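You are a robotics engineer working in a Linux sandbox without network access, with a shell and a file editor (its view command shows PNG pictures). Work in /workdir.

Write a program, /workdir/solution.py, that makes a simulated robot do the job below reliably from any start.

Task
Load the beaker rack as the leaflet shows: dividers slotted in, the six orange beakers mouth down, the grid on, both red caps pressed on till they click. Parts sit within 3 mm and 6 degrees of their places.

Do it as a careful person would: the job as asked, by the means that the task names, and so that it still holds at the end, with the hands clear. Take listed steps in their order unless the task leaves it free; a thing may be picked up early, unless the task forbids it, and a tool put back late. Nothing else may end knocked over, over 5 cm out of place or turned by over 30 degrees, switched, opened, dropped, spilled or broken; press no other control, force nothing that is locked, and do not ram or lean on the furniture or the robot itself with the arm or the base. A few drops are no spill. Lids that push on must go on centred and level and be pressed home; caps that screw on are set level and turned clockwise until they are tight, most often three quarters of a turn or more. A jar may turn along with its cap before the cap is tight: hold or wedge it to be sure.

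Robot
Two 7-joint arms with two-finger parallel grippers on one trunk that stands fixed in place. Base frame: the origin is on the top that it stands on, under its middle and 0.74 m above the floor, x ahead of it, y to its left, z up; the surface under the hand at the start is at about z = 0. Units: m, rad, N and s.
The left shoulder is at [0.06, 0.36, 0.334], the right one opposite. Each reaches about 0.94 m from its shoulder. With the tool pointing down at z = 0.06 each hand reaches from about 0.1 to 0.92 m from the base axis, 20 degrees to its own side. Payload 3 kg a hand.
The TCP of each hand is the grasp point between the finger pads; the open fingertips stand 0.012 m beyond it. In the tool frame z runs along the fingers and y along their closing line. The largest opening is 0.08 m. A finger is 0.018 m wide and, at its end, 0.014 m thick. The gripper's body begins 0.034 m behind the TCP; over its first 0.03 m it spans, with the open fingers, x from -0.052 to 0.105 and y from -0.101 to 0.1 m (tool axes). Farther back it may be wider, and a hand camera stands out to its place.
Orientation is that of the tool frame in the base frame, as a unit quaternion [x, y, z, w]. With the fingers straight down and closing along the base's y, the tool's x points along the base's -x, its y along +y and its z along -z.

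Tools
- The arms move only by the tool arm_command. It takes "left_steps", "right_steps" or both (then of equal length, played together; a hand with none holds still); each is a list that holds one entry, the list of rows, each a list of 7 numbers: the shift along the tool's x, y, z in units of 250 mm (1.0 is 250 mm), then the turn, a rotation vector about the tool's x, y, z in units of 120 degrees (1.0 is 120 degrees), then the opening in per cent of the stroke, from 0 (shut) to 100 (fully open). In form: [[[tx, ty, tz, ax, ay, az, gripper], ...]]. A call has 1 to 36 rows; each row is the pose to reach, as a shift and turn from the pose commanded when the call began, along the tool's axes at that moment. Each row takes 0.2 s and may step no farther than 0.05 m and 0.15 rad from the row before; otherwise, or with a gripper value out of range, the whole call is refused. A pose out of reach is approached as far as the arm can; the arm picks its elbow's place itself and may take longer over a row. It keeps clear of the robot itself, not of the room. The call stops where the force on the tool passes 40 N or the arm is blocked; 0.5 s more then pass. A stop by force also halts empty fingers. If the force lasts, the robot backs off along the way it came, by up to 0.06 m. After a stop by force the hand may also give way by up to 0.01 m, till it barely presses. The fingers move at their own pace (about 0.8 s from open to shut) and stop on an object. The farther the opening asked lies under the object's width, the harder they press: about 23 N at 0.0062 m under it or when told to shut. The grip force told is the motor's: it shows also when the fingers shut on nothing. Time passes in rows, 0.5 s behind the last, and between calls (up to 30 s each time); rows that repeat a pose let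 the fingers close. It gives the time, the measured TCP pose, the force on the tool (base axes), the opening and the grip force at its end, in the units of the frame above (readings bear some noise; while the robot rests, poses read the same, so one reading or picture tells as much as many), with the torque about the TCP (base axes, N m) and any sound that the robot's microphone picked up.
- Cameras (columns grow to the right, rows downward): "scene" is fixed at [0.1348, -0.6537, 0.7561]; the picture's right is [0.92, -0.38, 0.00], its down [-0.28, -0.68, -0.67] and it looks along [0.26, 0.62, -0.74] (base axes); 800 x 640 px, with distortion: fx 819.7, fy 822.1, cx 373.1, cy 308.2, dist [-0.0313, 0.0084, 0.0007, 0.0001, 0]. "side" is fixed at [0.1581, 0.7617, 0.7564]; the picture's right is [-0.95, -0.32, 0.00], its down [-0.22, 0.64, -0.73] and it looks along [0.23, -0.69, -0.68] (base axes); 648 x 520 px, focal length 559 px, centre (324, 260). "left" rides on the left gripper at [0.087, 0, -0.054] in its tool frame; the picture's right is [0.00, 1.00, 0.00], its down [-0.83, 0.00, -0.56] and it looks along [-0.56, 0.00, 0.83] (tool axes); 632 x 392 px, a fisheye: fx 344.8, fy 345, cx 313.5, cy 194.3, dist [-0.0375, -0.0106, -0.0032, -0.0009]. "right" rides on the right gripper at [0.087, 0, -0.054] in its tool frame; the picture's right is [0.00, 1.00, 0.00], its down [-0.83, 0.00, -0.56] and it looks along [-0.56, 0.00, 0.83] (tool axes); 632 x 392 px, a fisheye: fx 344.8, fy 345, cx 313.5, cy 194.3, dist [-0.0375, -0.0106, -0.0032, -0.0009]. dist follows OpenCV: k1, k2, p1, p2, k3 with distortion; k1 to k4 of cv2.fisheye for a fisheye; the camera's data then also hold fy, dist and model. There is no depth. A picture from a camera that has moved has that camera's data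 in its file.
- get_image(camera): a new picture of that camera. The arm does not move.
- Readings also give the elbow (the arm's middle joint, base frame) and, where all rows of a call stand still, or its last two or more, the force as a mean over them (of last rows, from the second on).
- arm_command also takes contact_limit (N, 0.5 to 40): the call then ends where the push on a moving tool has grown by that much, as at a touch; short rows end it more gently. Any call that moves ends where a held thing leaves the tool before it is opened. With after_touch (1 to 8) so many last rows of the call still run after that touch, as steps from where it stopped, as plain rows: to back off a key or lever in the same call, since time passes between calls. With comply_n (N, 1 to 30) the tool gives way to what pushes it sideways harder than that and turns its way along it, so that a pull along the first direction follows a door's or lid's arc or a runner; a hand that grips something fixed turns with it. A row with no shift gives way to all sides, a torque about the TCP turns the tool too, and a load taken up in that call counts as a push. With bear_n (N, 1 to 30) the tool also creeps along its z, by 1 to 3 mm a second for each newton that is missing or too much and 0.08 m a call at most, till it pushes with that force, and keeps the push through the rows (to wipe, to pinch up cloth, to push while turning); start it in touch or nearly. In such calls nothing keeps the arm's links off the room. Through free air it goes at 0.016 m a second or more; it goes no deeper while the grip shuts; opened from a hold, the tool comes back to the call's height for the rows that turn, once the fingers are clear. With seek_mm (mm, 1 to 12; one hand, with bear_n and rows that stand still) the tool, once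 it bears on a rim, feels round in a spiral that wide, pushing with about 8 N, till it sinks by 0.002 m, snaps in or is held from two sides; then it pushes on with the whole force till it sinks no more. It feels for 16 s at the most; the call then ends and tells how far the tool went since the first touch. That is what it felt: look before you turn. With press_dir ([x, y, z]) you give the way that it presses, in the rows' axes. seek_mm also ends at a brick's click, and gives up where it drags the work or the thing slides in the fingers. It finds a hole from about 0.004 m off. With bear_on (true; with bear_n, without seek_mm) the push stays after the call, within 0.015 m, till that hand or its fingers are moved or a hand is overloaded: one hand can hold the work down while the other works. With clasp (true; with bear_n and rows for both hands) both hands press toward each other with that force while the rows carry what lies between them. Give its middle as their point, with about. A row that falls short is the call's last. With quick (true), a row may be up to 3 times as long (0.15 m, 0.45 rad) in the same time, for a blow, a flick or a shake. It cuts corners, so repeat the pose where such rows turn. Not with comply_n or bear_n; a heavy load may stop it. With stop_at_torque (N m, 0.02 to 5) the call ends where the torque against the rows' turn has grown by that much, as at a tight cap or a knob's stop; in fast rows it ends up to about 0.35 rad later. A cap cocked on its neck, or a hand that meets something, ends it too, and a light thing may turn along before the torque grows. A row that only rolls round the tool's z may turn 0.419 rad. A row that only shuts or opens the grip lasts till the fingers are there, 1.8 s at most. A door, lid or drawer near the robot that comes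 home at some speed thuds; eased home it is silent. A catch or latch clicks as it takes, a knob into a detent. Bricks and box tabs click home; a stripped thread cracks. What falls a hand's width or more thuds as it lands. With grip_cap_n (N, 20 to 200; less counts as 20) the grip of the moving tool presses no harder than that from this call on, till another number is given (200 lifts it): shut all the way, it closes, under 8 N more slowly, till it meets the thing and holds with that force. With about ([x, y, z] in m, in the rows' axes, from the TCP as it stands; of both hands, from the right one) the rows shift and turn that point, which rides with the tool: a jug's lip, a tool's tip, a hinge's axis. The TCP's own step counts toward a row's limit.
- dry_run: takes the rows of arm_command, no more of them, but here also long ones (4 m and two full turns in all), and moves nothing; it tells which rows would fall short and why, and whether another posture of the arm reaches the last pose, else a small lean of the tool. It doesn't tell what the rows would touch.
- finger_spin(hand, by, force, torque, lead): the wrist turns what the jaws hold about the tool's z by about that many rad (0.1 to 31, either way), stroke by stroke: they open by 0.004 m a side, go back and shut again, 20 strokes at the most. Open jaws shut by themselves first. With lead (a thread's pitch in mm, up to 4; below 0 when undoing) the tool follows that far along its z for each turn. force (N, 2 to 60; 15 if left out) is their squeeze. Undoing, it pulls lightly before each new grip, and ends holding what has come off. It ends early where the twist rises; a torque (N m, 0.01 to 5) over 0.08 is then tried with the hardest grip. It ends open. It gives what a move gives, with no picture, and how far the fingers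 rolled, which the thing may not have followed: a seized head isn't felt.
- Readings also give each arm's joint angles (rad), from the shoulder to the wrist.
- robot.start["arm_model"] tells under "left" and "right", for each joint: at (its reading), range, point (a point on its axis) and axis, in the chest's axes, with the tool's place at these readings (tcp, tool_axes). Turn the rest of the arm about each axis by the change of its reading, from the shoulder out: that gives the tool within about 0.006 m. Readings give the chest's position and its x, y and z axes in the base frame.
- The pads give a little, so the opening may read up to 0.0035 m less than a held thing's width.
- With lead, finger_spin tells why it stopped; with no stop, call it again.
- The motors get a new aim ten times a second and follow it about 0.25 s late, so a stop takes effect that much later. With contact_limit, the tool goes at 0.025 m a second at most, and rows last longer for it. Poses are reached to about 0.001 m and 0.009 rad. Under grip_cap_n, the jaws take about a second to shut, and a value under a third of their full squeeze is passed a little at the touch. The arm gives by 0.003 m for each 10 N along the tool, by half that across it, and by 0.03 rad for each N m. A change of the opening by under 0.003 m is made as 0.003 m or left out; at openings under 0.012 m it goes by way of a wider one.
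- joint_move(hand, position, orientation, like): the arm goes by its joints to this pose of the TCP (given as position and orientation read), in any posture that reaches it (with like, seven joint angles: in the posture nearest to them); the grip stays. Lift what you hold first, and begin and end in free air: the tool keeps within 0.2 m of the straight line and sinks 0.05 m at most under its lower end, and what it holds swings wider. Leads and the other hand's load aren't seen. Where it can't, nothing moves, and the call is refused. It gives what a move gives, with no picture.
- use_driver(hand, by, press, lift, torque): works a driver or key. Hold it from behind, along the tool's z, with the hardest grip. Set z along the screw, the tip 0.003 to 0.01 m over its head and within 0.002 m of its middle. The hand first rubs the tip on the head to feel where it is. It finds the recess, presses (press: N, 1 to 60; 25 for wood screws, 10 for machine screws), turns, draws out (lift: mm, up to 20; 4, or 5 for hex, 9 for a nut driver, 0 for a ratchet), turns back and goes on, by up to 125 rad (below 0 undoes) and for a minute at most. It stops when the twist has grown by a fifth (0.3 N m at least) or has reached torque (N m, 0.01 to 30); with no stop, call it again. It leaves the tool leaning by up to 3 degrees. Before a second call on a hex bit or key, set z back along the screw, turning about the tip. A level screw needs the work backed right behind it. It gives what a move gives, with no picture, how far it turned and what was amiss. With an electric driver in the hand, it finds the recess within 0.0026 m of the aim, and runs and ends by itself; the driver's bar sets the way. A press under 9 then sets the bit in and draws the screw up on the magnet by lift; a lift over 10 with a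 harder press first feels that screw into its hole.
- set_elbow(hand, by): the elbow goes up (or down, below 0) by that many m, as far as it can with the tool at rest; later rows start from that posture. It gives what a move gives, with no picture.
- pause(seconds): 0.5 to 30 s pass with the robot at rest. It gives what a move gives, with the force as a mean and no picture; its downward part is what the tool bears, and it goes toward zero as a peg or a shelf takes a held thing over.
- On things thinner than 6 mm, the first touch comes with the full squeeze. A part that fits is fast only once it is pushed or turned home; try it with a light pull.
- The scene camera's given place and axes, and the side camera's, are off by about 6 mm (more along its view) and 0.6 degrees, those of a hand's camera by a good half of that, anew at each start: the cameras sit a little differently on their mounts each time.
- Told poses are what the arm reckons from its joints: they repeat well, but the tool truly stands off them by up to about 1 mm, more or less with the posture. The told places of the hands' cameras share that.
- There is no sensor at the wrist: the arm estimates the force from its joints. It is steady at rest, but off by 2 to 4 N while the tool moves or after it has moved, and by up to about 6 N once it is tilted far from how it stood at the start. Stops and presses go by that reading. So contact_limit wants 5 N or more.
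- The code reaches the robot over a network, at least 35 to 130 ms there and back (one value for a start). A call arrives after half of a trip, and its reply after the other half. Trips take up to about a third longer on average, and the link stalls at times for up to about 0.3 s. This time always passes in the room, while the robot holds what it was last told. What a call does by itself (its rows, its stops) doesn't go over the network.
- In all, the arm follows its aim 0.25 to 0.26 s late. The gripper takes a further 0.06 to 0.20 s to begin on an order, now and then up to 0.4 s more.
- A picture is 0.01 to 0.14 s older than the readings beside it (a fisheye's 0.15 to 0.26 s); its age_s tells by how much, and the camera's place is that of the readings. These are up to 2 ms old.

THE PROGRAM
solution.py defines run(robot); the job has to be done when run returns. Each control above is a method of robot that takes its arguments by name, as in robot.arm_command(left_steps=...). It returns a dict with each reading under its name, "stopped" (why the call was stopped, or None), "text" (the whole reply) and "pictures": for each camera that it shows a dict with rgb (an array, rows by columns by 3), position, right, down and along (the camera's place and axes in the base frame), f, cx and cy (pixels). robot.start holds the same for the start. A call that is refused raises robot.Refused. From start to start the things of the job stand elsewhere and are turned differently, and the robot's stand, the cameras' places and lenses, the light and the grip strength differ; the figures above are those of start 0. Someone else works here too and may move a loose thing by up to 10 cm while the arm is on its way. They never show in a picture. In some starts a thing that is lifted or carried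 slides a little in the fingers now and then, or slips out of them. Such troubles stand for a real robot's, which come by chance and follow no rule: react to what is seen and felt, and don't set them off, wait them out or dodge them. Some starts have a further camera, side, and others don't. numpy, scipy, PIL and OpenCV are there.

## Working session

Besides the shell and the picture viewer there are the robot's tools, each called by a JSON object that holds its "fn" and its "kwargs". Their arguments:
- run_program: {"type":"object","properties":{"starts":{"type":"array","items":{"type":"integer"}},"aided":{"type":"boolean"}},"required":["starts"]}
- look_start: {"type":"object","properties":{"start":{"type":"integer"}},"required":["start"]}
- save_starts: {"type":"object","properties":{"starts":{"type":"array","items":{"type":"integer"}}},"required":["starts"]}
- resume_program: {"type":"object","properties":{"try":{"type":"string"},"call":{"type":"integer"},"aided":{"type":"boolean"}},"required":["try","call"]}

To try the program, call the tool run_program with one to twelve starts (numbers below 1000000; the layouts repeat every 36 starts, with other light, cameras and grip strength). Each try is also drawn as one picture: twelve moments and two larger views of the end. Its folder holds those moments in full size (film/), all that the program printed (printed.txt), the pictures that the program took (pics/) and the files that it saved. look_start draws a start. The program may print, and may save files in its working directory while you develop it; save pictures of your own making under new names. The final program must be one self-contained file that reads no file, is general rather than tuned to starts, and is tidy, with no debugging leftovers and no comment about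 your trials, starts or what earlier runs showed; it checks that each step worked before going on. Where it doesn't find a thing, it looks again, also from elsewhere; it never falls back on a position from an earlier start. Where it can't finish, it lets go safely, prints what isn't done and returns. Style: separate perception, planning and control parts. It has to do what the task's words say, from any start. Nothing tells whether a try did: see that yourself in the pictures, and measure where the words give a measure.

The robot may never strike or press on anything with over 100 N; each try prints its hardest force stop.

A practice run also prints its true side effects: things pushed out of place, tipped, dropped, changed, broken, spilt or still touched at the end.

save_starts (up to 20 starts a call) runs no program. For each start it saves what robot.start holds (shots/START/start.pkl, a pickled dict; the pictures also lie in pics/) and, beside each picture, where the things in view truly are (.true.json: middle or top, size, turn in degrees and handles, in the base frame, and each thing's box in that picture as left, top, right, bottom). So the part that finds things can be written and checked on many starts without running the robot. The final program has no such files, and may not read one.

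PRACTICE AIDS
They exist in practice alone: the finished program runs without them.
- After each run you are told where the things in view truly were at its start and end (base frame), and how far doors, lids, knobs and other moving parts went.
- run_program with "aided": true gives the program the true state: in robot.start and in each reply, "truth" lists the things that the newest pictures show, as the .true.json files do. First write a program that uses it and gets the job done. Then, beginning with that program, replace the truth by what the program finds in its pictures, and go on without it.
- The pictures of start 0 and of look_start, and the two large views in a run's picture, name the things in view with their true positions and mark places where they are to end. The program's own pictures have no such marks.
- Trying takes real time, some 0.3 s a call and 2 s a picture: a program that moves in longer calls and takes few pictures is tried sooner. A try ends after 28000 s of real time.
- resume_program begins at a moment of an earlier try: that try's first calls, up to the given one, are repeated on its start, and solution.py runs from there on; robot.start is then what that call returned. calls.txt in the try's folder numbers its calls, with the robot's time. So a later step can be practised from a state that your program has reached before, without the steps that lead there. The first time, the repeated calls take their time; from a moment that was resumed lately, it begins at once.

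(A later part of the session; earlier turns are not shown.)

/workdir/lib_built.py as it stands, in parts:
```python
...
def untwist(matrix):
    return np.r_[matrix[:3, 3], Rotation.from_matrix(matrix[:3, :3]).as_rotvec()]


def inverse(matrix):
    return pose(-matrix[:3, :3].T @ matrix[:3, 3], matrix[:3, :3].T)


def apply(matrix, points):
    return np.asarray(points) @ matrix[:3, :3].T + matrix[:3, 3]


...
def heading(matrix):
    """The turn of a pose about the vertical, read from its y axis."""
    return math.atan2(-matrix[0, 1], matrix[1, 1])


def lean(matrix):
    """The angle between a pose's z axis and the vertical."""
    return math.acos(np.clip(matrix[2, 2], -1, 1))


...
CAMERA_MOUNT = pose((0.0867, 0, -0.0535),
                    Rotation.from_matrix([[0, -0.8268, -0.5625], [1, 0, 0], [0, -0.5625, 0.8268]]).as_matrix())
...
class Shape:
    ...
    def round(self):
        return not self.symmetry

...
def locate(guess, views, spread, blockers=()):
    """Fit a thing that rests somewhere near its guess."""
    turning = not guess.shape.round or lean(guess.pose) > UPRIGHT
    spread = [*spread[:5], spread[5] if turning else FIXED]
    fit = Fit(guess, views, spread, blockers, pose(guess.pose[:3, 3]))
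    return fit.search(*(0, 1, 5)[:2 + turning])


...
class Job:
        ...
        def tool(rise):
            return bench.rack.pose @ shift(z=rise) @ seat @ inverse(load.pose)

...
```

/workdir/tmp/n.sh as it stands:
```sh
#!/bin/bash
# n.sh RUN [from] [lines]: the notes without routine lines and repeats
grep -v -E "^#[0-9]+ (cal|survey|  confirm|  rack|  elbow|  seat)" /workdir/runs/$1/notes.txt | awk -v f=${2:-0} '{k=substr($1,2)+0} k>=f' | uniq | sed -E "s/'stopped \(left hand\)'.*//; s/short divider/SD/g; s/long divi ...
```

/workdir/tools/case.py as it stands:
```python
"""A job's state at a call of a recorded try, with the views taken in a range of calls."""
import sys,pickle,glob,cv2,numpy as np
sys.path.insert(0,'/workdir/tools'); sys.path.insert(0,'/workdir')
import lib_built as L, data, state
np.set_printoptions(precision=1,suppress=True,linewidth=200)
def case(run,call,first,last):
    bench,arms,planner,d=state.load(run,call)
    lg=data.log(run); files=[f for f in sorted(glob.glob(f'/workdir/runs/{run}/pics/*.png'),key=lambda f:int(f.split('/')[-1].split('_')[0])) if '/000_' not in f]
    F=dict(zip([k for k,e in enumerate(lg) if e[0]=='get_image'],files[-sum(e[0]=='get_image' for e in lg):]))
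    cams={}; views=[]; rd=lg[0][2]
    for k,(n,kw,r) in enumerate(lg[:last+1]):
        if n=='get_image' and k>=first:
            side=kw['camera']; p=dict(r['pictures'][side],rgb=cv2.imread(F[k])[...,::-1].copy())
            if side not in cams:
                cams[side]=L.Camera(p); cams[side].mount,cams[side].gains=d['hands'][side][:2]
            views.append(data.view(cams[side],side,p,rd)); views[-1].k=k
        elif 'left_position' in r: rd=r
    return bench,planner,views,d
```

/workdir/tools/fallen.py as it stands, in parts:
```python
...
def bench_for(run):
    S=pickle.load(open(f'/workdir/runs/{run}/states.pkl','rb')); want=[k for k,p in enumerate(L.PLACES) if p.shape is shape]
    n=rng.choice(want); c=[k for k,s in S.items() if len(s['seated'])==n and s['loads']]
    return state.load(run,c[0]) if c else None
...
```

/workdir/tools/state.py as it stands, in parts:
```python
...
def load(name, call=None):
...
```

```bash
cd /workdir; for s in 10 15 19 20; do echo == $s; W=330 tmp/n.sh 031_start$s 0 200 | grep -v -E " (move|gripped|mark) " | head -50; done
```

```text
== 10
#66 pick left grid(0.4654 -0.1213 0.0009 y90.4 l0.1 s0.99) moved [0.5 0.0 -0.1 -0.1 0.1 0.2] grip [0.0 0.0 21.0 -127.3 127.3 0.0]
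#77   load 318 0.86 [0.1 -0.0 0.0 -0.1 -0.2 -0.2] 1
#79   load 318 0.87 [0.1 -0.0 -0.0 -0.1 -0.3 -0.2] 1.1
#81     > {'stopped': 'row 12 (left hand): the force on the tool changed b'}
#81 inserted left True [-0.7 -0.2 1.4 0.1 -0.0 0.1] [0.3, -0.3, 1.4]
#104 pick right cap(0.3416 0.2370 -0.0004 y-0.0 l0.4 s1.00) moved [0.2 0.7 0.1 0.2 0.1 -0.0] grip [0.0 0.0 23.0 -0.0 -164.0 -0.0]
#115   load 31 1 [0.2 0.0 0.1 -0.0 0.2 -0.0] 0.6
#117   load 31 0.97 [0.4 0.0 -0.1 0.0 -0.1 0.0] 0.9
#117 OFFSET [-3.5 -0.3  0. ]
#119     > {'stopped': 'row 6 (right hand): the force on the tool changed b'}
#120     > {'stopped': 'row 3 (right hand): it sank and bears again, or is ', 'the right tool went since the first touch': [0.0002, 0.0, -0.0105]}
#120 seek [-0.0 0.1 1.2 -0.0 -0.1 0.0] time: 221.4
left_position: [0.3298, 0.66, 0.3399]
left_orientation: [-0.381, 0.925, -0.001, -0.001]
left_ft_force: [0.8, -0.7, 1.4]
left_mean force: [0.77, -0.69, 1.39]
left_moment: [0.19, 0.19, -0.16]
left_width: 0.0799
left_finger_force: 0.1
left_joint angles: [-0.853, -0.445, 0.014, 2.505, 0.009, 1.086, -0.065]
left_elbow: [0.0199, 0.3131, 0.6549]
right_position: [0.2936, -0.2153, 0.1213]
right
#120 inserted right True [-0.0 0.1 1.2 -0.0 -0.1 0.0] [2.4, -0.3, 2.5]
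#121     > {'stopped': 'row 8 (right hand): the force on the tool changed b', 'heard': 'snap'}
#139 pick left cap(0.4413 0.2855 -0.0008 y0.0 l0.4 s0.98) moved [-0.1 0.2 -0.4 0.1 -0.0 0.0] grip [0.0 0.0 21.0 0.0 180.0 0.0]
#150   load 33 1 [-0.4 0.0 0.3 0.0 -0.1 -0.0] 0.3
#152   load 32 1 [-0.3 0.0 0.2 -0.0 -1.2 -0.0] 1.2
#152 OFFSET [ 1.4 -2.9  0. ]
#154     > {'stopped': 'row 6 (left hand): the force on the tool changed by'}
#155     > {'stopped': 'row 3 (left hand): it sank and bears again, or is h', 'the left tool went since the first touch': [-0.0001, -0.0001, -0.0106]}
#155 seek [-0.1 1.0 2.3 -0.2 0.1 0.2] time: 289.7
left_position: [0.1543, -0.033, 0.1173]
left_orientation: [0.444, 0.896, 0.004, 0.014]
left_ft_force: [0.9, -0.8, 2.7]
left_mean force: [-1.33, -0.09, 6.48]
left_moment: [0.05, 0.28, -0.17]
left_width: 0.0182
left_finger_force: 34.6
left_joint angles: [1.272, 0.03, 0.063, 2.723, -0.077, 0.377, 0.483]
left_elbow: [0.0819, 0.271, 0.6471]
right_position: [0.3298, -0.6602, 0.3398]
right_or
#155 inserted left True [-0.1 1.0 2.3 -0.2 0.1 0.2] [0.9, -0.8, 2.7]
#156     > {'stopped': 'row 9 (left hand): the force on the tool changed by', 'heard': 'snap'}
#169 wall 345 cpu 47
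== 15
#67 pick left grid(0.4736 0.0541 0.0000 y88.8 l0.0 s0.99) moved [-0.2 -0.5 -1.2 -0.5 0.1 -0.1] grip [0.0 0.0 21.0 -127.3 127.3 0.0]
#77   load 323 0.91 [0.0 -0.1 0.0 0.1 -0.1 0.0] 0.8
#79   load 322 0.88 [0.0 -0.2 0.1 0.1 -0.1 -0.0] 0.9
#84     > {'stopped': 'row 11 (left hand): the force on the tool changed b'}
#84 inserted left True [-0.1 0.2 1.3 -0.0 0.0 -0.3] [0.1, 0.3, -1.2]
#102 pick left cap(0.4895 0.2509 -0.0011 y0.0 l0.1 s0.95) moved [-0.2 0.2 -2.0 -0.1 0.0 0.0] grip [0.0 0.0 23.6 -0.0 -156.0 -0.0]
#113   load 32 0.97 [-0.3 0.1 0.3 -0.0 0.1 -0.0] 0.3
#115   load 32 0.97 [-0.4 0.1 0.3 -0.0 0.2 -0.0] 0.3
#115 OFFSET [-2.1 -2.1  0. ]
#117     > {'stopped': 'row 5 (left hand): the force on the tool changed by'}
#118     > {'stopped': 'row 3 (left hand): it sank and bears again, or is h', 'the left tool went since the first touch': [0.0044, -0.0024, -0.0121]}
#118 seek [-4.7 -2.9 3.0 1.4 -0.8 0.9] time: 240.6
left_position: [0.2157, 0.1017, 0.1217]
left_orientation: [0.453, 0.864, 0.09, -0.199]
left_ft_force: [3.9, -0.2, -0.1]
left_mean force: [1.16, -0.75, 7.11]
left_moment: [0.01, 0.49, 0.13]
left_width: 0.019
left_finger_force: 32.7
left_joint angles: [0.962, -0.052, 0.047, 2.735, 0.056, 0.899, -0.003]
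left_elbow: [0.0941, 0.304, 0.6539]
right_position: [0.33, -0.6602, 0.3397]
right_orie
#118 inserted left True [-4.7 -2.9 3.0 1.4 -0.8 0.9] [3.9, -0.2, -0.1]
#119     > {'stopped': 'row 11 (left hand): the force on the tool changed b'}
#121     > {'stopped': 'row 8 (left hand): the force on the tool passed its'}
#146 SETBACK the cap is lost [144.    8.3 214.1]
#160 suspect cap(0.2083 0.1502 0.0090 y177.2 l88.4 s0.81) 201
#173   close cap(0.2081 0.1506 0.0090 y177.1 l87.8 s0.77) 180
#173 search [201.2 115.   30. ] cap(0.6078 0.2942 0.0012 y0.0 l0.1 s1.00) cap(0.2081 0.1506 0.0090 y177.1 l87.8 s0.77)
#183 pick left cap(0.6078 0.2947 -0.0009 y0.0 l0.2 s0.97) moved [-0.0 0.5 -2.1 0.2 0.0 -0.0] grip [0.0 0.0 23.6 -0.0 -156.0 -0.0]
#194   load 31 0.97 [1.4 -0.0 0.9 0.0 0.6 0.0] 4.8
#196   load 31 0.97 [1.5 -0.0 0.8 0.0 0.4 0.0] 5.1
#196 OFFSET [-2.5  1.5  0. ]
#198     > {'stopped': 'row 4 (left hand): the force on the tool changed by'}
#199     > {'stopped': 'row 3 (left hand): it sank and bears again, or is h', 'the left tool went since the first touch': [0.0038, 0.0024, -0.0115]}
#199 seek [1.5 -3.4 5.2 0.0 -0.7 0.5] time: 433.3
left_position: [0.2067, 0.1131, 0.1227]
left_orientation: [0.575, 0.792, 0.134, -0.157]
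left_ft_force: [1.7, 1.2, 1.6]
left_mean force: [0.47, 0.04, 6.7]
left_moment: [-0.02, 0.28, 0.11]
left_width: 0.0188
left_finger_force: 33.2
left_joint angles: [1.026, -0.113, 0.058, 2.806, -0.126, 0.855, -0.072]
left_elbow: [0.0798, 0.3181, 0.6571]
right_position: [0.3302, -0.6601, 0.3398]
right_o
#199 inserted left True [1.5 -3.4 5.2 0.0 -0.7 0.5] [1.7, 1.2, 1.6]
#200     > {'stopped': 'row 18 (left hand): the force on the tool changed b'}
== 19
#66 pick left grid(0.4885 0.0780 0.0036 y92.7 l0.2 s0.98) moved [0.4 0.7 1.4 -0.1 0.1 0.0] grip [0.0 0.0 21.0 -127.3 127.3 0.0]
#77   load 316 0.87 [-0.1 -0.2 -0.0 0.0 -0.1 0.0] 1.1
#79   load 316 0.91 [-0.1 -0.3 -0.0 0.0 -0.2 -0.0] 1.2
#84     > {'stopped': 'row 10 (left hand): the force on the tool changed b'}
#84 inserted left True [0.0 -0.0 3.9 -0.1 -0.2 -0.1] [0.3, -1.7, -0.3]
#94 SETBACK a grid does not sit in its place [237.5   6.1 225.2]
#104 pick right grid(0.2622 0.0122 0.0921 y34.9 l0.3 s0.92) moved [0.2 -1.1 -2.3 -0.4 -0.0 0.0] grip [0.0 0.0 21.0 -127.3 127.3 0.0]
#114   load 318 0.77 [0.1 0.0 -0.1 -0.1 0.1 0.0] 0.7
#116   load 318 0.78 [0.1 0.0 -0.1 -0.1 0.1 0.0] 0.6
#121     > {'stopped': 'row 11 (right hand): the force on the tool changed '}
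#121 inserted right True [0.2 -0.1 1.7 0.1 0.1 -0.1] [-0.6, 0.2, 1.1]
#140 pick left cap(0.5541 0.3737 0.0026 y0.0 l0.0 s0.97) moved [-1.6 -1.5 1.3 -0.1 0.0 0.0] grip [0.0 0.0 22.1 -0.0 -172.0 -0.0]
#151   load 31 0.97 [-0.1 0.1 0.0 -0.0 -0.4 -0.0] 0.3
#153   load 31 0.94 [-0.1 0.0 0.1 -0.0 -0.1 -0.0] 0.3
#153 OFFSET [-3.4 -1.8  0. ]
#156     > {'stopped': 'row 5 (left hand): the force on the tool changed by'}
#157     > {'stopped': 'row 3 (left hand): it sank and bears again, or is h', 'the left tool went since the first touch': [0.0041, 0.0052, -0.0131]}
#157 seek [6.4 1.7 4.2 -0.1 0.8 0.1] time: 303.6
left_position: [0.1781, -0.0436, 0.1216]
left_orientation: [-0.215, 0.974, -0.019, -0.074]
left_ft_force: [2.6, 1.1, 2.8]
left_mean force: [2.15, -0.49, 7.05]
left_moment: [-0.07, 0.04, -0.02]
left_width: 0.0185
left_finger_force: 33.5
left_joint angles: [1.21, 0.056, 0.07, 2.665, 0.368, 0.421, 1.379]
left_elbow: [0.09, 0.2651, 0.645]
right_position: [0.33, -0.6601, 0.3398]
right_orien
#157 inserted left True [6.4 1.7 4.2 -0.1 0.8 0.1] [2.6, 1.1, 2.8]
#158     > {'stopped': 'row 15 (left hand): the force on the tool changed b'}
#159     > {'stopped': 'row 13 (left hand): the force on the tool changed b'}
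#165     > {'stopped': 'row 22 (left hand): the force on the tool changed b'}
#185 SETBACK the cap is lost [191.   33.2 241.6]
#198 suspect cap(0.1748 -0.0465 0.1103 y-154.6 l91.2 s0.90) 240
#208   close cap(0.1749 -0.0468 0.1092 y-151.8 l88.2 s0.92) 178
#208 search [157.  -56.1  30. ] cap(0.5592 0.3265 0.0010 y0.0 l0.2 s0.99) cap(0.1749 -0.0468 0.1092 y-151.8 l88.2 s0.92)
#215 pick left cap(0.1746 -0.0470 0.1091 y-155.2 l88.5 s0.84) moved [-0.0 -0.1 -0.4 -3.4 -0.3 -0.1] grip [10.1 0.0 12.7 -0.0 -105.0 -0.0]
#225 set down left cap(0.4500 -0.0425 0.0000 y-0.0 l0.0 s0.00) [452.0 -39.1 19.4 66.4 -115.0 31.5]
#239 pick left cap(0.5579 0.3253 0.0028 y0.0 l0.1 s0.97) moved [-1.3 -1.1 1.8 -0.0 0.0 -0.0] grip [0.0 0.0 22.1 -0.0 -172.0 -0.0]
#250   load 31 1 [0.0 -0.1 0.1 0.0 0.5 0.0] 0.4
#252   load 31 1 [0.2 -0.1 -0.1 0.0 -0.3 0.0] 0.5
#252 OFFSET [-1.2 -3.8  0. ]
#254     > {'stopped': 'row 5 (left hand): the force on the tool changed by'}
#255     > {'stopped': 'row 3 (left hand): it sank and bears again, or is h', 'the left tool went since the first touch': [-0.0014, -0.0014, -0.0137], 'heard': 'snap'}
#255 seek [-1.8 -1.0 1.1 -0.3 -0.1 0.3] time: 537.8
left_position: [0.3391, 0.0795, 0.1223]
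left_orientation: [0.946, 0.315, 0.068, -0.023]
left_ft_force: [1.8, 0.1, -1.2]
left_mean force: [0.92, 0.13, 4.67]
== 20
#67 pick left grid(0.4749 -0.0197 0.0002 y89.8 l0.2 s0.99) moved [0.4 -0.3 -1.0 -0.0 0.0 -0.4] grip [0.0 0.0 21.0 -127.3 127.3 0.0]
#79   load 324 0.85 [0.0 -0.2 -0.1 0.0 -0.2 0.0] 0.7
#81   load 324 0.85 [0.0 -0.2 -0.1 0.0 -0.2 0.1] 0.7
#83     > {'stopped': 'row 12 (left hand): the force on the tool changed b'}
#83 inserted left True [-0.3 0.1 0.6 0.1 0.1 -0.2] [-1.3, -1.4, -0.6]
#100 pick left cap(0.4590 0.3519 -0.0012 y0.0 l0.1 s0.98) moved [-0.5 0.2 -1.6 -0.1 -0.0 0.0] grip [0.0 0.0 22.1 -0.0 -172.0 -0.0]
#111   load 32 0.91 [-0.1 -0.2 0.2 0.0 0.2 0.0] 0.6
#113   load 32 0.97 [0.2 -0.1 -0.0 0.0 -0.1 0.0] 0.5
#113 OFFSET [-1.3 -2.8  0. ]
#118     > {'stopped': 'row 5 (left hand): the force on the tool changed by'}
#119     > {'stopped': 'row 3 (left hand): it sank and bears again, or is h', 'the left tool went since the first touch': [-0.001, -0.0016, -0.0124]}
#119 seek [-2.1 -0.4 1.8 -0.1 0.8 -0.2] time: 239.5
left_position: [0.2101, -0.1262, 0.1201]
left_orientation: [-0.203, 0.976, -0.019, -0.072]
left_ft_force: [-1.9, -1.3, 2.2]
left_mean force: [-1.63, -0.6, 7.91]
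left_moment: [0.07, -0.09, 0.0]
left_width: 0.0187
left_finger_force: 42.0
left_joint angles: [1.187, 0.251, 0.066, 2.377, 0.274, 0.506, 1.424]
left_elbow: [0.114, 0.2111, 0.6199]
right_position: [0.3302, -0.6605, 0.3401]
right
#119 inserted left True [-2.1 -0.4 1.8 -0.1 0.8 -0.2] [-1.9, -1.3, 2.2]
#120     > {'stopped': 'row 11 (left hand): the force on the tool changed b', 'heard': 'snap'}
#138 pick left cap(0.5475 0.2104 -0.0009 y0.0 l0.1 s0.95) moved [-0.8 0.6 -0.8 -0.2 0.1 0.0] grip [0.0 0.0 21.0 0.0 180.0 0.0]
#149   load 34 0.88 [-0.7 -0.1 0.6 0.0 0.3 0.0] 0.6
#151   load 34 1 [-0.4 0.0 0.3 0.0 0.4 -0.0] 0.4
#151 OFFSET [ 1.5 -2.8  0. ]
#154     > {'stopped': 'row 6 (left hand): the force on the tool changed by'}
#155     > {'stopped': 'row 3 (left hand): it sank and bears again, or is h', 'the left tool went since the first touch': [-0.0007, 0.0014, -0.0113]}
#155 seek [-0.1 -0.2 1.3 -0.3 0.1 0.0] time: 306.2
left_position: [0.3423, 0.0591, 0.1179]
left_orientation: [0.892, 0.452, 0.003, 0.001]
left_ft_force: [-1.5, -0.6, 3.5]
left_mean force: [-0.99, -1.59, 5.76]
left_moment: [0.21, -0.09, 0.01]
left_width: 0.0186
left_finger_force: 41.7
left_joint angles: [0.686, 0.049, 0.129, 2.691, -0.031, 0.398, -1.36]
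left_elbow: [0.128, 0.29, 0.646]
right_position: [0.3303, -0.6604, 0.34]
right_orien
#155 inserted left True [-0.1 -0.2 1.3 -0.3 0.1 0.0] [-1.5, -0.6, 3.5]
#156     > {'stopped': 'row 10 (left hand): the force on the tool changed b', 'heard': 'snap'}
#167 wall 361 cpu 46
```

```bash
cd /workdir; grep -h " cal " runs/030_start19/notes.txt runs/031_start19/notes.txt runs/029_start19/notes.txt; echo; for r in runs/026_* runs/030_* runs/028_*; do echo $r $(grep -h " cal " $r/notes.txt | sed -E 's/^#[0-9]+ cal //; s/rack//' | tr '\n' ' '); done | cut -c1-230; sed -n '/^#84/,/^#122/p' runs/031_start19/notes.txt | cut -c1-170
```

```text
#36 cal left rack(0.2621 0.0120 0.0059 y34.8 l0.1 s0.00) [-1.4 2.0 2.7 -0.1 0.3 0.2] 6
#57 cal right rack(0.2629 0.0113 0.0031 y34.9 l0.0 s0.00) [-1.3 0.8 3.7 -0.4 0.1 -0.2] 6
#36 cal left rack(0.2621 0.0120 0.0060 y34.8 l0.1 s0.00) [-1.4 2.0 2.5 -0.1 0.3 0.2] 6
#57 cal right rack(0.2630 0.0114 0.0030 y34.8 l0.0 s0.00) [-1.3 0.8 3.7 -0.4 0.1 -0.1] 6
#36 cal left rack(0.2621 0.0121 0.0059 y34.8 l0.1 s0.00) [-1.5 2.0 2.7 -0.1 0.3 0.2] 6
#57 cal right rack(0.2630 0.0113 0.0031 y34.9 l0.0 s0.00) [-1.3 0.8 3.7 -0.4 0.1 -0.1] 6

runs/026_start1 left (0.3251 -0.2198 0.0029 y90.3 l0.1 s0.00) [-3.6 -1.9 0.5 -0.2 0.5 -0.3] 6 right (0.3252 -0.2194 0.0034 y90.4 l0.1 s0.00) [-0.9 -1.4 -6.1 -0.4 0.1 -0.2] 6
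runs/026_start13 left (0.2297 -0.0210 0.0029 y84.4 l0.1 s0.00) [-0.2 2.2 1.3 0.0 0.1 -0.5] 6 right (0.2299 -0.0203 0.0039 y84.1 l0.1 s0.00) [2.6 2.5 -5.4 -0.1 0.2 0.5] 6
runs/026_start16 left (0.2183 -0.1806 0.0027 y9.6 l1.4 s0.00) [2.0 1.0 2.4 0.2 0.2 0.3] 6 right (0.2179 -0.1805 0.0025 y9.6 l1.3 s0.00) [-0.0 -0.9 3.1 -0.1 0.1 0.0] 6
runs/026_start22 left (0.1877 0.0763 0.0027 y98.1 l1.3 s0.00) [-3.6 0.9 -9.3 -0.1 0.2 0.2] 6 right (0.1873 0.0760 0.0018 y98.0 l1.3 s0.00) [-1.9 0.8 -6.9 -0.0 0.3 -0.2] 6
runs/026_start27 left (0.2278 -0.0173 0.0033 y53.1 l0.0 s0.00) [-0.7 1.7 7.6 -0.0 -0.1 -0.3] 6 right (0.2275 -0.0172 0.0034 y53.0 l0.0 s0.00) [-3.8 -3.3 2.5 -0.2 -0.0 0.1] 6
runs/026_start30 left (0.3074 -0.0551 0.0028 y89.9 l0.0 s0.00) [0.3 1.5 -8.2 -0.2 0.2 0.3] 6 right (0.3073 -0.0548 0.0032 y90.0 l0.1 s0.00) [-0.1 0.2 2.4 0.2 -0.0 0.2] 6
runs/026_start32 left (0.2287 -0.1993 0.0035 y105.7 l0.2 s0.00) [1.5 2.2 -3.2 -0.0 -0.0 0.1] 6 right (0.2288 -0.1987 0.0037 y105.8 l0.1 s0.00) [-0.9 1.0 -1.5 -0.0 0.4 0.0] 6
runs/026_start34 left (0.2638 -0.2318 0.0023 y76.9 l0.0 s0.00) [1.8 -1.3 10.4 0.1 0.2 -0.2] 6 right (0.2651 -0.2318 0.0026 y77.1 l0.1 s0.00) [2.0 0.6 3.6 -0.0 0.2 -0.2] 6
runs/026_start35 left (0.2015 -0.0039 0.0024 y56.5 l1.2 s0.00) [0.4 3.7 -3.3 -0.0 0.2 -0.3] 6 right (0.2009 -0.0037 0.0021 y56.3 l1.2 s0.00) [1.6 1.8 -1.7 -0.2 0.1 -0.0] 6
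runs/026_start4 left (0.2082 -0.1633 0.0029 y2.1 l1.2 s0.00) [-0.9 -0.3 2.5 -0.4 -0.1 0.3] 6 right (0.2082 -0.1642 0.0022 y2.1 l1.3 s0.00) [0.5 2.6 2.6 0.0 0.2 0.3] 6
runs/026_start5 left (0.1926 0.0471 0.0020 y12.2 l1.2 s0.00) [0.5 3.2 0.3 0.2 0.1 0.0] 6 right (0.1923 0.0466 0.0017 y12.1 l1.2 s0.00) [-4.0 -2.7 2.7 0.3 0.1 0.3] 6
runs/026_start9 left (0.2504 0.0004 0.0031 y33.0 l0.1 s0.00) [-1.5 -1.5 7.8 -0.1 0.1 -0.1] 6 right (0.2506 0.0006 0.0029 y33.0 l0.1 s0.00) [3.4 2.2 2.7 0.0 -0.1 -0.2] 6
runs/030_start10 left (0.2260 -0.1249 0.0031 y126.2 l1.4 s0.00) [-0.4 4.0 -1.3 -0.2 -0.2 0.1] 6 right (0.2260 -0.1250 0.0031 y126.2 l1.3 s0.00) [2.0 1.4 -4.2 -0.2 0.4 0.2] 6
runs/030_start15 left (0.2721 0.0084 0.0027 y124.1 l0.1 s0.00) [-1.5 0.5 0.5 0.1 0.1 -0.1] 6 right (0.2717 0.0088 0.0020 y124.1 l0.1 s0.00) [1.1 0.2 -3.2 0.2 0.1 -0.4] 6
runs/030_start17 left (0.2484 0.0110 0.0024 y6.5 l0.0 s0.00) [0.6 -0.9 -0.5 0.3 0.1 0.4] 6 right (0.2481 0.0105 0.0025 y6.5 l0.1 s0.00) [-1.7 2.8 0.1 -0.3 0.3 -0.1] 6
runs/030_start19 left (0.2621 0.0120 0.0059 y34.8 l0.1 s0.00) [-1.4 2.0 2.7 -0.1 0.3 0.2] 6 right (0.2629 0.0113 0.0031 y34.9 l0.0 s0.00) [-1.3 0.8 3.7 -0.4 0.1 -0.2] 6
runs/030_start2 left (0.2084 -0.0692 0.0021 y4.0 l1.3 s0.00) [-0.8 -1.0 -2.8 -0.2 0.2 -0.1] 6 right (0.2078 -0.0695 0.0019 y4.0 l1.3 s0.00) [-0.0 -1.1 -4.5 -0.1 0.3 -0.0] 6
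runs/030_start20 left (0.2766 -0.0356 0.0025 y53.7 l0.0 s0.00) [0.7 -2.7 2.2 0.1 0.2 0.1] 6 right (0.2766 -0.0355 0.0032 y53.7 l0.0 s0.00) [-0.9 -0.4 2.8 0.3 -0.3 0.3] 6
runs/030_start21 left (0.2731 -0.0530 0.0028 y11.9 l0.1 s0.00) [-3.2 4.4 4.8 -0.2 0.4 0.0] 6 right (0.2735 -0.0525 0.0034 y12.0 l0.2 s0.00) [2.3 0.9 -2.8 0.1 0.3 -0.0] 6
runs/030_start8 left (0.2051 -0.0111 0.0022 y162.3 l1.3 s0.00) [-0.6 0.7 0.1 0.2 0.1 -0.0] 6 right (0.2053 -0.0107 0.0023 y162.2 l1.3 s0.00) [-2.4 -2.0 -3.8 0.1 0.2 -0.1] 6
runs/028_start0 left (0.2235 0.0677 0.0026 y136.9 l1.4 s0.00) [-1.3 1.9 -0.2 -0.3 -0.0 -0.3] 6 right (0.2234 0.0677 0.0031 y136.7 l1.4 s0.00) [2.6 1.6 1.3 -0.0 -0.0 -0.1] 6
runs/028_start10 left (0.2260 -0.1250 0.0027 y126.2 l1.4 s0.00) [-0.4 4.0 -0.9 -0.2 -0.2 0.1] 6 right (0.2260 -0.1250 0.0031 y126.2 l1.3 s0.00) [2.1 1.5 -4.2 -0.2 0.4 0.2] 6
runs/028_start11 left (0.2751 -0.1236 0.0029 y13.3 l0.2 s0.00) [-2.4 -0.0 0.6 0.0 0.4 -0.1] 6 right (0.2753 -0.1233 0.0028 y13.0 l0.1 s0.00) [2.7 -0.0 3.2 -0.2 0.5 0.1] 6
runs/028_start12 left (0.3116 -0.0691 0.0028 y89.9 l0.1 s0.00) [-0.5 3.6 -5.0 -0.2 0.2 0.0] 6 right (0.3120 -0.0697 0.0026 y89.9 l0.0 s0.00) [1.5 -0.8 2.8 0.0 -0.0 -0.3] 6
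runs/028_start2 left (0.2082 -0.0692 0.0023 y4.1 l1.3 s0.00) [-0.8 -1.0 -3.1 -0.2 0.2 -0.2] 6 right (0.2080 -0.0694 0.0031 y3.9 l1.3 s0.00) [0.1 -0.8 -5.5 -0.1 0.3 0.0] 6
runs/028_start3 left (0.1767 0.0297 0.0025 y107.9 l1.7 s0.00) [0.1 1.8 -2.0 0.4 0.1 0.3] 6 right (0.1767 0.0300 0.0026 y108.0 l1.7 s0.00) [0.1 3.6 -0.2 0.1 -0.2 0.3] 6
runs/028_start6 left (0.2550 -0.0116 0.0028 y20.5 l0.1 s0.00) [3.0 -2.8 0.3 -0.5 0.0 0.1] 6 right (0.2551 -0.0111 0.0033 y20.4 l0.1 s0.00) [-1.1 -2.0 3.6 0.2 0.0 -0.2] 6
runs/028_start8 left (0.2053 -0.0110 0.0028 y162.2 l1.3 s0.00) [-0.5 0.9 -0.6 0.2 0.1 0.0] 6 right (0.2053 -0.0106 0.0023 y162.3 l1.3 s0.00) [-2.4 -2.0 -3.7 0.1 0.2 -0.2] 6
#84     > {'stopped': 'row 10 (left hand): the force on the tool changed b'}
#84 inserted left True [0.0 -0.0 3.9 -0.1 -0.2 -0.1] [0.3, -1.7, -0.3]
#94   rack 1969 0.6 [0.0 0.5 0.0 0.0 -0.0 0.1]
#94   seat 9 1334 0.92 [-0.3 0.4 3.9 0.1 0.0 -0.1]
#94 SETBACK a grid does not sit in its place [237.5   6.1 225.2]
#94 move 6.27 place
#104 pick right grid(0.2622 0.0122 0.0921 y34.9 l0.3 s0.92) moved [0.2 -1.1 -2.3 -0.4 -0.0 0.0] grip [0.0 0.0 21.0 -127.3 127.3 0.0]
#107   confirm 376 0.88 [-0.3 0.2 -0.3 0.3 0.0 0.0]
#109   confirm 284 0.76 [-0.2 0.5 -0.1 0.4 0.1 0.1]
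#110 gripped 0.0601 34.2
#114   load 318 0.77 [0.1 0.0 -0.1 -0.1 0.1 0.0] 0.7
#114   rack 743 0.9 [-0.0 -1.4 -0.0 0.0 0.0 0.0]
#116   load 318 0.78 [0.1 0.0 -0.1 -0.1 0.1 0.0] 0.6
#116   rack 1363 0.91 [-0.1 -0.0 0.0 -0.0 0.0 -0.0]
#121     > {'stopped': 'row 11 (right hand): the force on the tool changed '}
#121 inserted right True [0.2 -0.1 1.7 0.1 0.1 -0.1] [-0.6, 0.2, 1.1]
#131   rack 1954 0.87 [0.0 -0.1 0.0 -0.0 0.0 -0.1]
#131   seat 9 1344 0.92 [-0.7 -0.0 1.3 -0.1 -0.0 -0.0]
#131 move 5.08 place
#140 pick left cap(0.5541 0.3737 0.0026 y0.0 l0.0 s0.97) moved [-1.6 -1.5 1.3 -0.1 0.0 0.0] grip [0.0 0.0 22.1 -0.0 -172.0 -0.0]
#143   confirm 60 0.95 [0.5 -0.1 0.5 0.0 0.0 -0.0]
#145   confirm 60 0.93 [1.0 -0.4 0.3 0.0 -0.0 0.0]
#146 gripped 0.0185 33.8
#149   elbow [ 0.7 -0.1  0.6  2.6  0.4  0.6  1.4] [ 1.3 -0.1  0.   2.6  0.3  0.6  1.5] 0.001939 0.03583
#151   load 31 0.97 [-0.1 0.1 0.0 -0.0 -0.4 -0.0] 0.3
#151   rack 430 0.7 [1.2 2.1 0.0 0.0 -0.0 0.1]
#153   load 31 0.94 [-0.1 0.0 0.1 -0.0 -0.1 -0.0] 0.3
#153   rack 794 0.64 [0.2 -0.2 0.0 -0.0 0.0 -0.1]
#153 OFFSET [-3.4 -1.8  0. ]
#156     > {'stopped': 'row 5 (left hand): the force on the tool changed by'}
#157     > {'stopped': 'row 3 (left hand): it sank and bears again, or is h', 'the left tool went since the first touch': [0.0041, 0.0052, -0.0131]}
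#157 seek [6.4 1.7 4.2 -0.1 0.8 0.1] time: 303.6
left_position: [0.1781, -0.0436, 0.1216]
left_orientation: [-0.215, 0.974, -0.019, -0.074]
left_ft_force: [2.6, 1.1, 2.8]
left_mean force: [2.15, -0.49, 7.05]
left_moment: [-0.07, 0.04, -0.02]
left_width: 0.0185
left_finger_force: 33.5
left_joint angles: [1.21, 0.056, 0.07, 2.665, 0.368, 0.421, 1.379]
left_elbow: [0.09, 0.2651, 0.645]
right_position: [0.33, -0.6601, 0.3398]
right_orien
#157 inserted left True [6.4 1.7 4.2 -0.1 0.8 0.1] [2.6, 1.1, 2.8]
#158     > {'stopped': 'row 15 (left hand): the force on the tool changed b'}
#159     > {'stopped': 'row 13 (left hand): the force on the tool changed b'}
#165     > {'stopped': 'row 22 (left hand): the force on the tool changed b'}
#176   rack 1658 0.42 [-0.1 6.1 0.0 0.0 -0.0 1.6]
#185   rack 2160 0.45 [-1.1 6.4 0.0 0.0 -0.0 1.5]
#185   seat 11 168 0 [0.0 0.0 0.0 -0.0 -0.0 0.0]
#185 SETBACK the cap is lost [191.   33.2 241.6]
#198   rack 2616 0.86 [0.3 -0.4 0.0 -0.0 -0.0 -0.0]
#198   mark 24 0
#198   mark 24 0.2917
#198 suspect cap(0.1748 -0.0465 0.1103 y-154.6 l91.2 s0.90) 240
#208   mark 24 0
#208   mark 0 0
#208   close cap(0.1749 -0.0468 0.1092 y-151.8 l88.2 s0.92) 178
#208 search [157.  -56.1  30. ] cap(0.5592 0.3265 0.0010 y0.0 l0.2 s0.99) cap(0.1749 -0.0468 0.1092 y-151.8 l88.2 s0.92)
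#208 move 2.1 relay
#215 pick left cap(0.1746 -0.0470 0.1091 y-155.2 l88.5 s0.84) moved [-0.0 -0.1 -0.4 -3.4 -0.3 -0.1] grip [10.1 0.0 12.7 -0.0 -105.0 -0.0]
#218   confirm 60 0.83 [1.1 0.1 1.2 1.0 -0.0 0.0]
#220   confirm 56 0.77 [1.2 0.3 0.5 0.5 0.0 0.0]
#221 gripped 0.0185 33.5
#225 set down left cap(0.4500 -0.0425 0.0000 y-0.0 l0.0 s0.00) [452.0 -39.1 19.4 66.4 -115.0 31.5]
#230 move 5.08 place
#239 pick left cap(0.5579 0.3253 0.0028 y0.0 l0.1 s0.97) moved [-1.3 -1.1 1.8 -0.0 0.0 -0.0] grip [0.0 0.0 22.1 -0.0 -172.0 -0.0]
#242   confirm 60 0.93 [0.7 -0.5 0.2 0.0 0.0 -0.0]
#244   confirm 60 0.9 [1.1 -0.2 -0.2 0.0 0.0 -0.0]
#245 gripped 0.0185 34.7
#248   elbow [ 0.5 -0.2  0.4  2.7 -0.2  0.6 -1.6] [ 0.8 -0.2  0.   2.7 -0.3  0.6 -1.5] 0.001142 0.03511
#250   load 31 1 [0.0 -0.1 0.1 0.0 0.5 0.0] 0.4
#250   rack 424 0.89 [-0.6 -0.3 0.0 0.0 0.0 0.0]
#252   load 31 1 [0.2 -0.1 -0.1 0.0 -0.3 0.0] 0.5
#252   rack 786 0.88 [-0.1 -0.0 -0.0 0.0 0.0 0.0]
#252 OFFSET [-1.2 -3.8  0. ]
#254     > {'stopped': 'row 5 (left hand): the force on the tool changed by'}
#255     > {'stopped': 'row 3 (left hand): it sank and bears again, or is h', 'the left tool went since the first touch': [-0.0014, -0.0014, -0.0137], 'heard': 'snap'}
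#255 seek [-1.8 -1.0 1.1 -0.3 -0.1 0.3] time: 537.8
left_position: [0.3391, 0.0795, 0.1223]
left_orientation: [0.946, 0.315, 0.068, -0.023]
left_ft_force: [1.8, 0.1, -1.2]
left_mean force: [0.92, 0.13, 4.67]
left_moment: [0.18, 0.07, 0.25]
left_width: 0.0185
left_finger_force: 33.8
left_joint angles: [0.759, -0.003, 0.031, 2.738, -0.361, 0.412, -1.377]
left_elbow: [0.1169, 0.302, 0.65]
right_position: [0.33, -0.6601, 0.3398]
right_orien
#255 inserted left True [-1.8 -1.0 1.1 -0.3 -0.1 0.3] [1.8, 0.1, -1.2]
#265   rack 1781 0.85 [0.5 0.4 -0.0 0.0 0.0 0.6]
#265 move 5.04 place
#272 pick left cap(0.4491 -0.0381 0.0028 y0.0 l0.2 s0.96) moved [-0.9 4.3 2.8 -0.0 0.2 -0.0] grip [0.0 0.0 22.1 -0.0 -172.0 -0.0]
#275   confirm 60 0.93 [0.4 -0.7 0.6 0.0 -0.0 0.0]
#277   confirm 60 0.92 [0.7 -0.9 0.3 0.0 -0.0 0.0]
#278 gripped 0.0185 33.3
#282   load 30 1 [-0.3 0.0 0.1 0.0 -0.6 0.0] 0.5
#282   rack 420 0.91 [-0.6 0.4 -0.0 0.0 0.0 0.4]
#284   load 30 1 [-0.2 -0.0 0.1 0.0 -0.7 0.0] 0.9
#284   rack 772 0.87 [0.3 -0.4 0.0 -0.0 -0.0 -0.2]
#284 OFFSET [ 2.9 -2.4  0. ]
#286     > {'stopped': 'row 6 (left hand): the force on the tool changed by'}
#287     > {'stopped': 'row 3 (left hand): it sank and bears again, or is h', 'the left tool went since the first touch': [-0.0037, -0.0001, -0.0124]}
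#287 seek [-3.0 1.5 0.4 -0.1 -0.0 0.1] time: 602.9
left_position: [0.1524, -0.0559, 0.1209]
left_orientation: [-0.237, 0.969, -0.015, -0.068]
left_ft_force: [1.1, -1.4, 1.4]
left_mean force: [-1.03, -0.6, 6.54]
left_moment: [0.2, 0.03, 0.03]
left_width: 0.0185
left_finger_force: 33.9
left_joint angles: [1.063, 0.068, 0.279, 2.656, 0.302, 0.405, 1.545]
left_elbow: [0.089, 0.2611, 0.6441]
right_position: [0.33, -0.6601, 0.3398]
right_ori
#287 inserted left True [-3.0 1.5 0.4 -0.1 -0.0 0.1] [1.1, -1.4, 1.4]
#288     > {'stopped': 'row 11 (left hand): the force on the tool changed b', 'heard': 'snap'}
#298   rack 1527 0.88 [-1.2 1.0 -0.0 -0.0 -0.0 -1.3]
#300 wall 667 cpu 95
```

```bash
cd /workdir; export PYTHONPATH=$PYTHONPATH:/workdir:/workdir/tools OMP_NUM_THREADS=1 OPENBLAS_NUM_THREADS=1; cat tools/state.py; cat > tmp/c1.py <<'E'
from case import *
import sys
run=sys.argv[1]
st=pickle.load(open(f'runs/{run}/states.pkl','rb')); c=min(st)
bench,pl,views,d=case(run,c,0,c)
print([(v.k,v.side) for v in views])
for side in ('left','right'):
    V=[v for v in views if v.side==side]; cam=V[0].camera; m=cam.mount
    print(side,L.untwist(L.inverse(L.CAMERA_MOUNT)@m)*np.repeat([1e3,57.3],3))
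    for v in V:
        s=L.locate(bench.rack,[v],(0.006,0.006,0.006,0.03,0.03,0.02))
        print(v.k,s.count,round(s.support,2),L.untwist(L.inverse(bench.rack.pose)@s.pose)*np.repeat([1e3,57.3],3),'tool',v.tool[:3,3]*1e3,'yaw %.0f lean %.0f'%(np.degrees(L.heading(v.tool)),180-np.degrees(L.lean(v.tool))),np.array(v.rd[side+'_joint angles']), (np.array(v.p['position'])-L.apply(v.tool,L.CAMERA_MOUNT[:3,3]))*1e3)
E
python3 tmp/c1.py 031_start19
```

```text
import pickle, lib_built as L
def load(name, call=None):
    if call is None: s=pickle.load(open(f'/workdir/tmp/state_{name}.pkl','rb'))
    else:
        S=pickle.load(open(f'/workdir/runs/{name}/states.pkl','rb')); s=S[max(k for k in S if k<=call)]
    S={x.name:x for x in (L.RACK,L.STAND,L.LEAFLET,*L.ORDER)}
    T=lambda t:L.Thing(S[t[0]],t[1])
    arms={side:L.Arm(s['start'],side) for side in L.SIDES}
    b=L.Bench(L.fixed_solids([a.shoulder for a in arms.values()]))
    b.table,b.bare,b.leaflets,b.rack,b.stand,b.loose=s['table'],s['bare'],[T(t) for t in s['leaflets']],T(s['rack']),T(s['stand']),[T(t) for t in s['loose']]
    b.seated={L.PLACES[k]:v for k,v in s['seated'].items()}; b.unknown_height=0
    P=L.Planner(arms,b); P.shunned=s['shunned']
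    return b,arms,P,s
[(6, 'right'), (9, 'right'), (13, 'left'), (16, 'left'), (19, 'left'), (22, 'left'), (25, 'left'), (28, 'left'), (32, 'left'), (36, 'left'), (42, 'right'), (45, 'right'), (48, 'right'), (51, 'right'), (54, 'right'), (57, 'right')]
left [-1.4  2.   2.5 -0.1  0.3  0.2]
13 943 0.96 [-1.2  1.5  1.9  0.1  0.1 -0.1] tool [475.3 199.9 359.5] yaw 0 lean 30 [ 0.2 -0.   0.1  2.   0.1  1.7  0.3] [-0.1  0.3 -0.4]
16 1124 0.92 [-0.6  1.3  1.1 -0.1  0.2 -0.1] tool [284.9 200.  358.7] yaw 0 lean 30 [ 0.4 -0.6  0.   2.5  0.2  1.7  0.4] [-0.1  0.2 -0.5]
19 1024 0.92 [-0.1  0.8  3.4  0.2  0.1 -0. ] tool [344.9 -34.  180.2] yaw 150 lean 10 [ 0.8  0.1  0.1  2.3  0.1  0.9 -2.8] [-0.5  0.1 -0.4]
22 1060 0.92 [-0.5  1.3  3.   0.2  0.1 -0.1] tool [345.   64.1 179.9] yaw -150 lean 10 [ 0.7 -0.1  0.   2.6  0.3  0.7 -2.1] [-0.2  0.  -0.4]
25 1068 0.94 [-0.   1.   2.8 -0.1 -0.1  0.1] tool [224.2  14.7 168.5] yaw 180 lean 32 [ 1.2 -0.2  0.1  2.8 -1.1  0.6 -1. ] [-0.2  0.3 -0.3]
28 1039 0.93 [-0.5  0.5  3.3  0.1 -0.1  0. ] tool [242.3 -15.8 168.7] yaw -120 lean 32 [ 1.2  0.1  0.1  2.4 -0.5  1.1 -0.5] [-0.5  0.1 -0.6]
32 1097 0.91 [-0.1  1.   2.6  0.2 -0.1 -0.1] tool [229.8  32.5 168.8] yaw -30 lean 5 [ 1.1 -0.2 -0.   2.8  0.1  0.6  0.5] [-0.2  0.2 -0.3]
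36 1041 0.95 [-0.5  1.1  2.9 -0.   0.1 -0.2] tool [277.9  46.3 168.3] yaw 60 lean 32 [ 0.9 -0.2 -0.   2.8  1.1  0.6  1. ] [ 0.1  0.4 -0.3]
right [-1.3  0.8  3.7 -0.4  0.1 -0.1]
6 892 0.86 [-0.3  0.2  0.5  0.4 -0.1 -0. ] tool [ 475.3 -199.8  359.3] yaw 0 lean 30 [ 0.2 -0.   0.1  2.   0.1  1.7  0.3] [0.8 0.3 0.2]
9 1142 0.87 [-0.   0.1  0.8  0.4  0.1  0.1] tool [ 285.6 -200.   358.8] yaw 0 lean 30 [ 0.4 -0.6  0.   2.5  0.2  1.7  0.4] [0.8 0.3 0.3]
42 1070 0.9 [ 0. -0.  0. -0.  0. -0.] tool [331.   81.5 185.6] yaw -135 lean 10 [ 0.9  0.2  0.1  2.2  0.   0.9 -2.9] [0.8 0.1 0.4]
45 1104 0.94 [ 0.1  0.1 -0.1 -0.   0.   0. ] tool [226.5  11.7 174.2] yaw -180 lean 32 [ 1.2 -0.1  0.1  2.7 -1.   0.6 -1. ] [0.6 0.4 0.2]
48 1125 0.9 [-0.1 -0.   0.1  0.   0.  -0. ] tool [261.8 -23.5 174.5] yaw 90 lean 5 [ 1.  -0.1  0.   2.7 -0.1  0.7 -0.5] [0.9 0.7 0.5]
51 1088 0.94 [-0.  -0.  -0.   0.  -0.1 -0. ] tool [297.8  12.  174.7] yaw 0 lean 32 [ 0.9  0.1 -0.   2.3  0.5  1.1  0.6] [0.8 0.2 0.4]
54 1040 0.94 [-0.2  0.1  0.   0.1 -0.1  0. ] tool [262.3 -23.7 174.4] yaw -90 lean 32 [ 1.1 -0.2  0.   2.8  1.6  0.2  1.2] [1.  0.2 0.2]
57 1126 0.9 [ 0.2 -0.1 -0.2 -0.  -0.   0. ] tool [237.2  37.5 174.1] yaw -45 lean 5 [ 0.9 -0.1  0.2  2.6  0.2  0.6  1.8] [0.6 0.1 0.2]
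```

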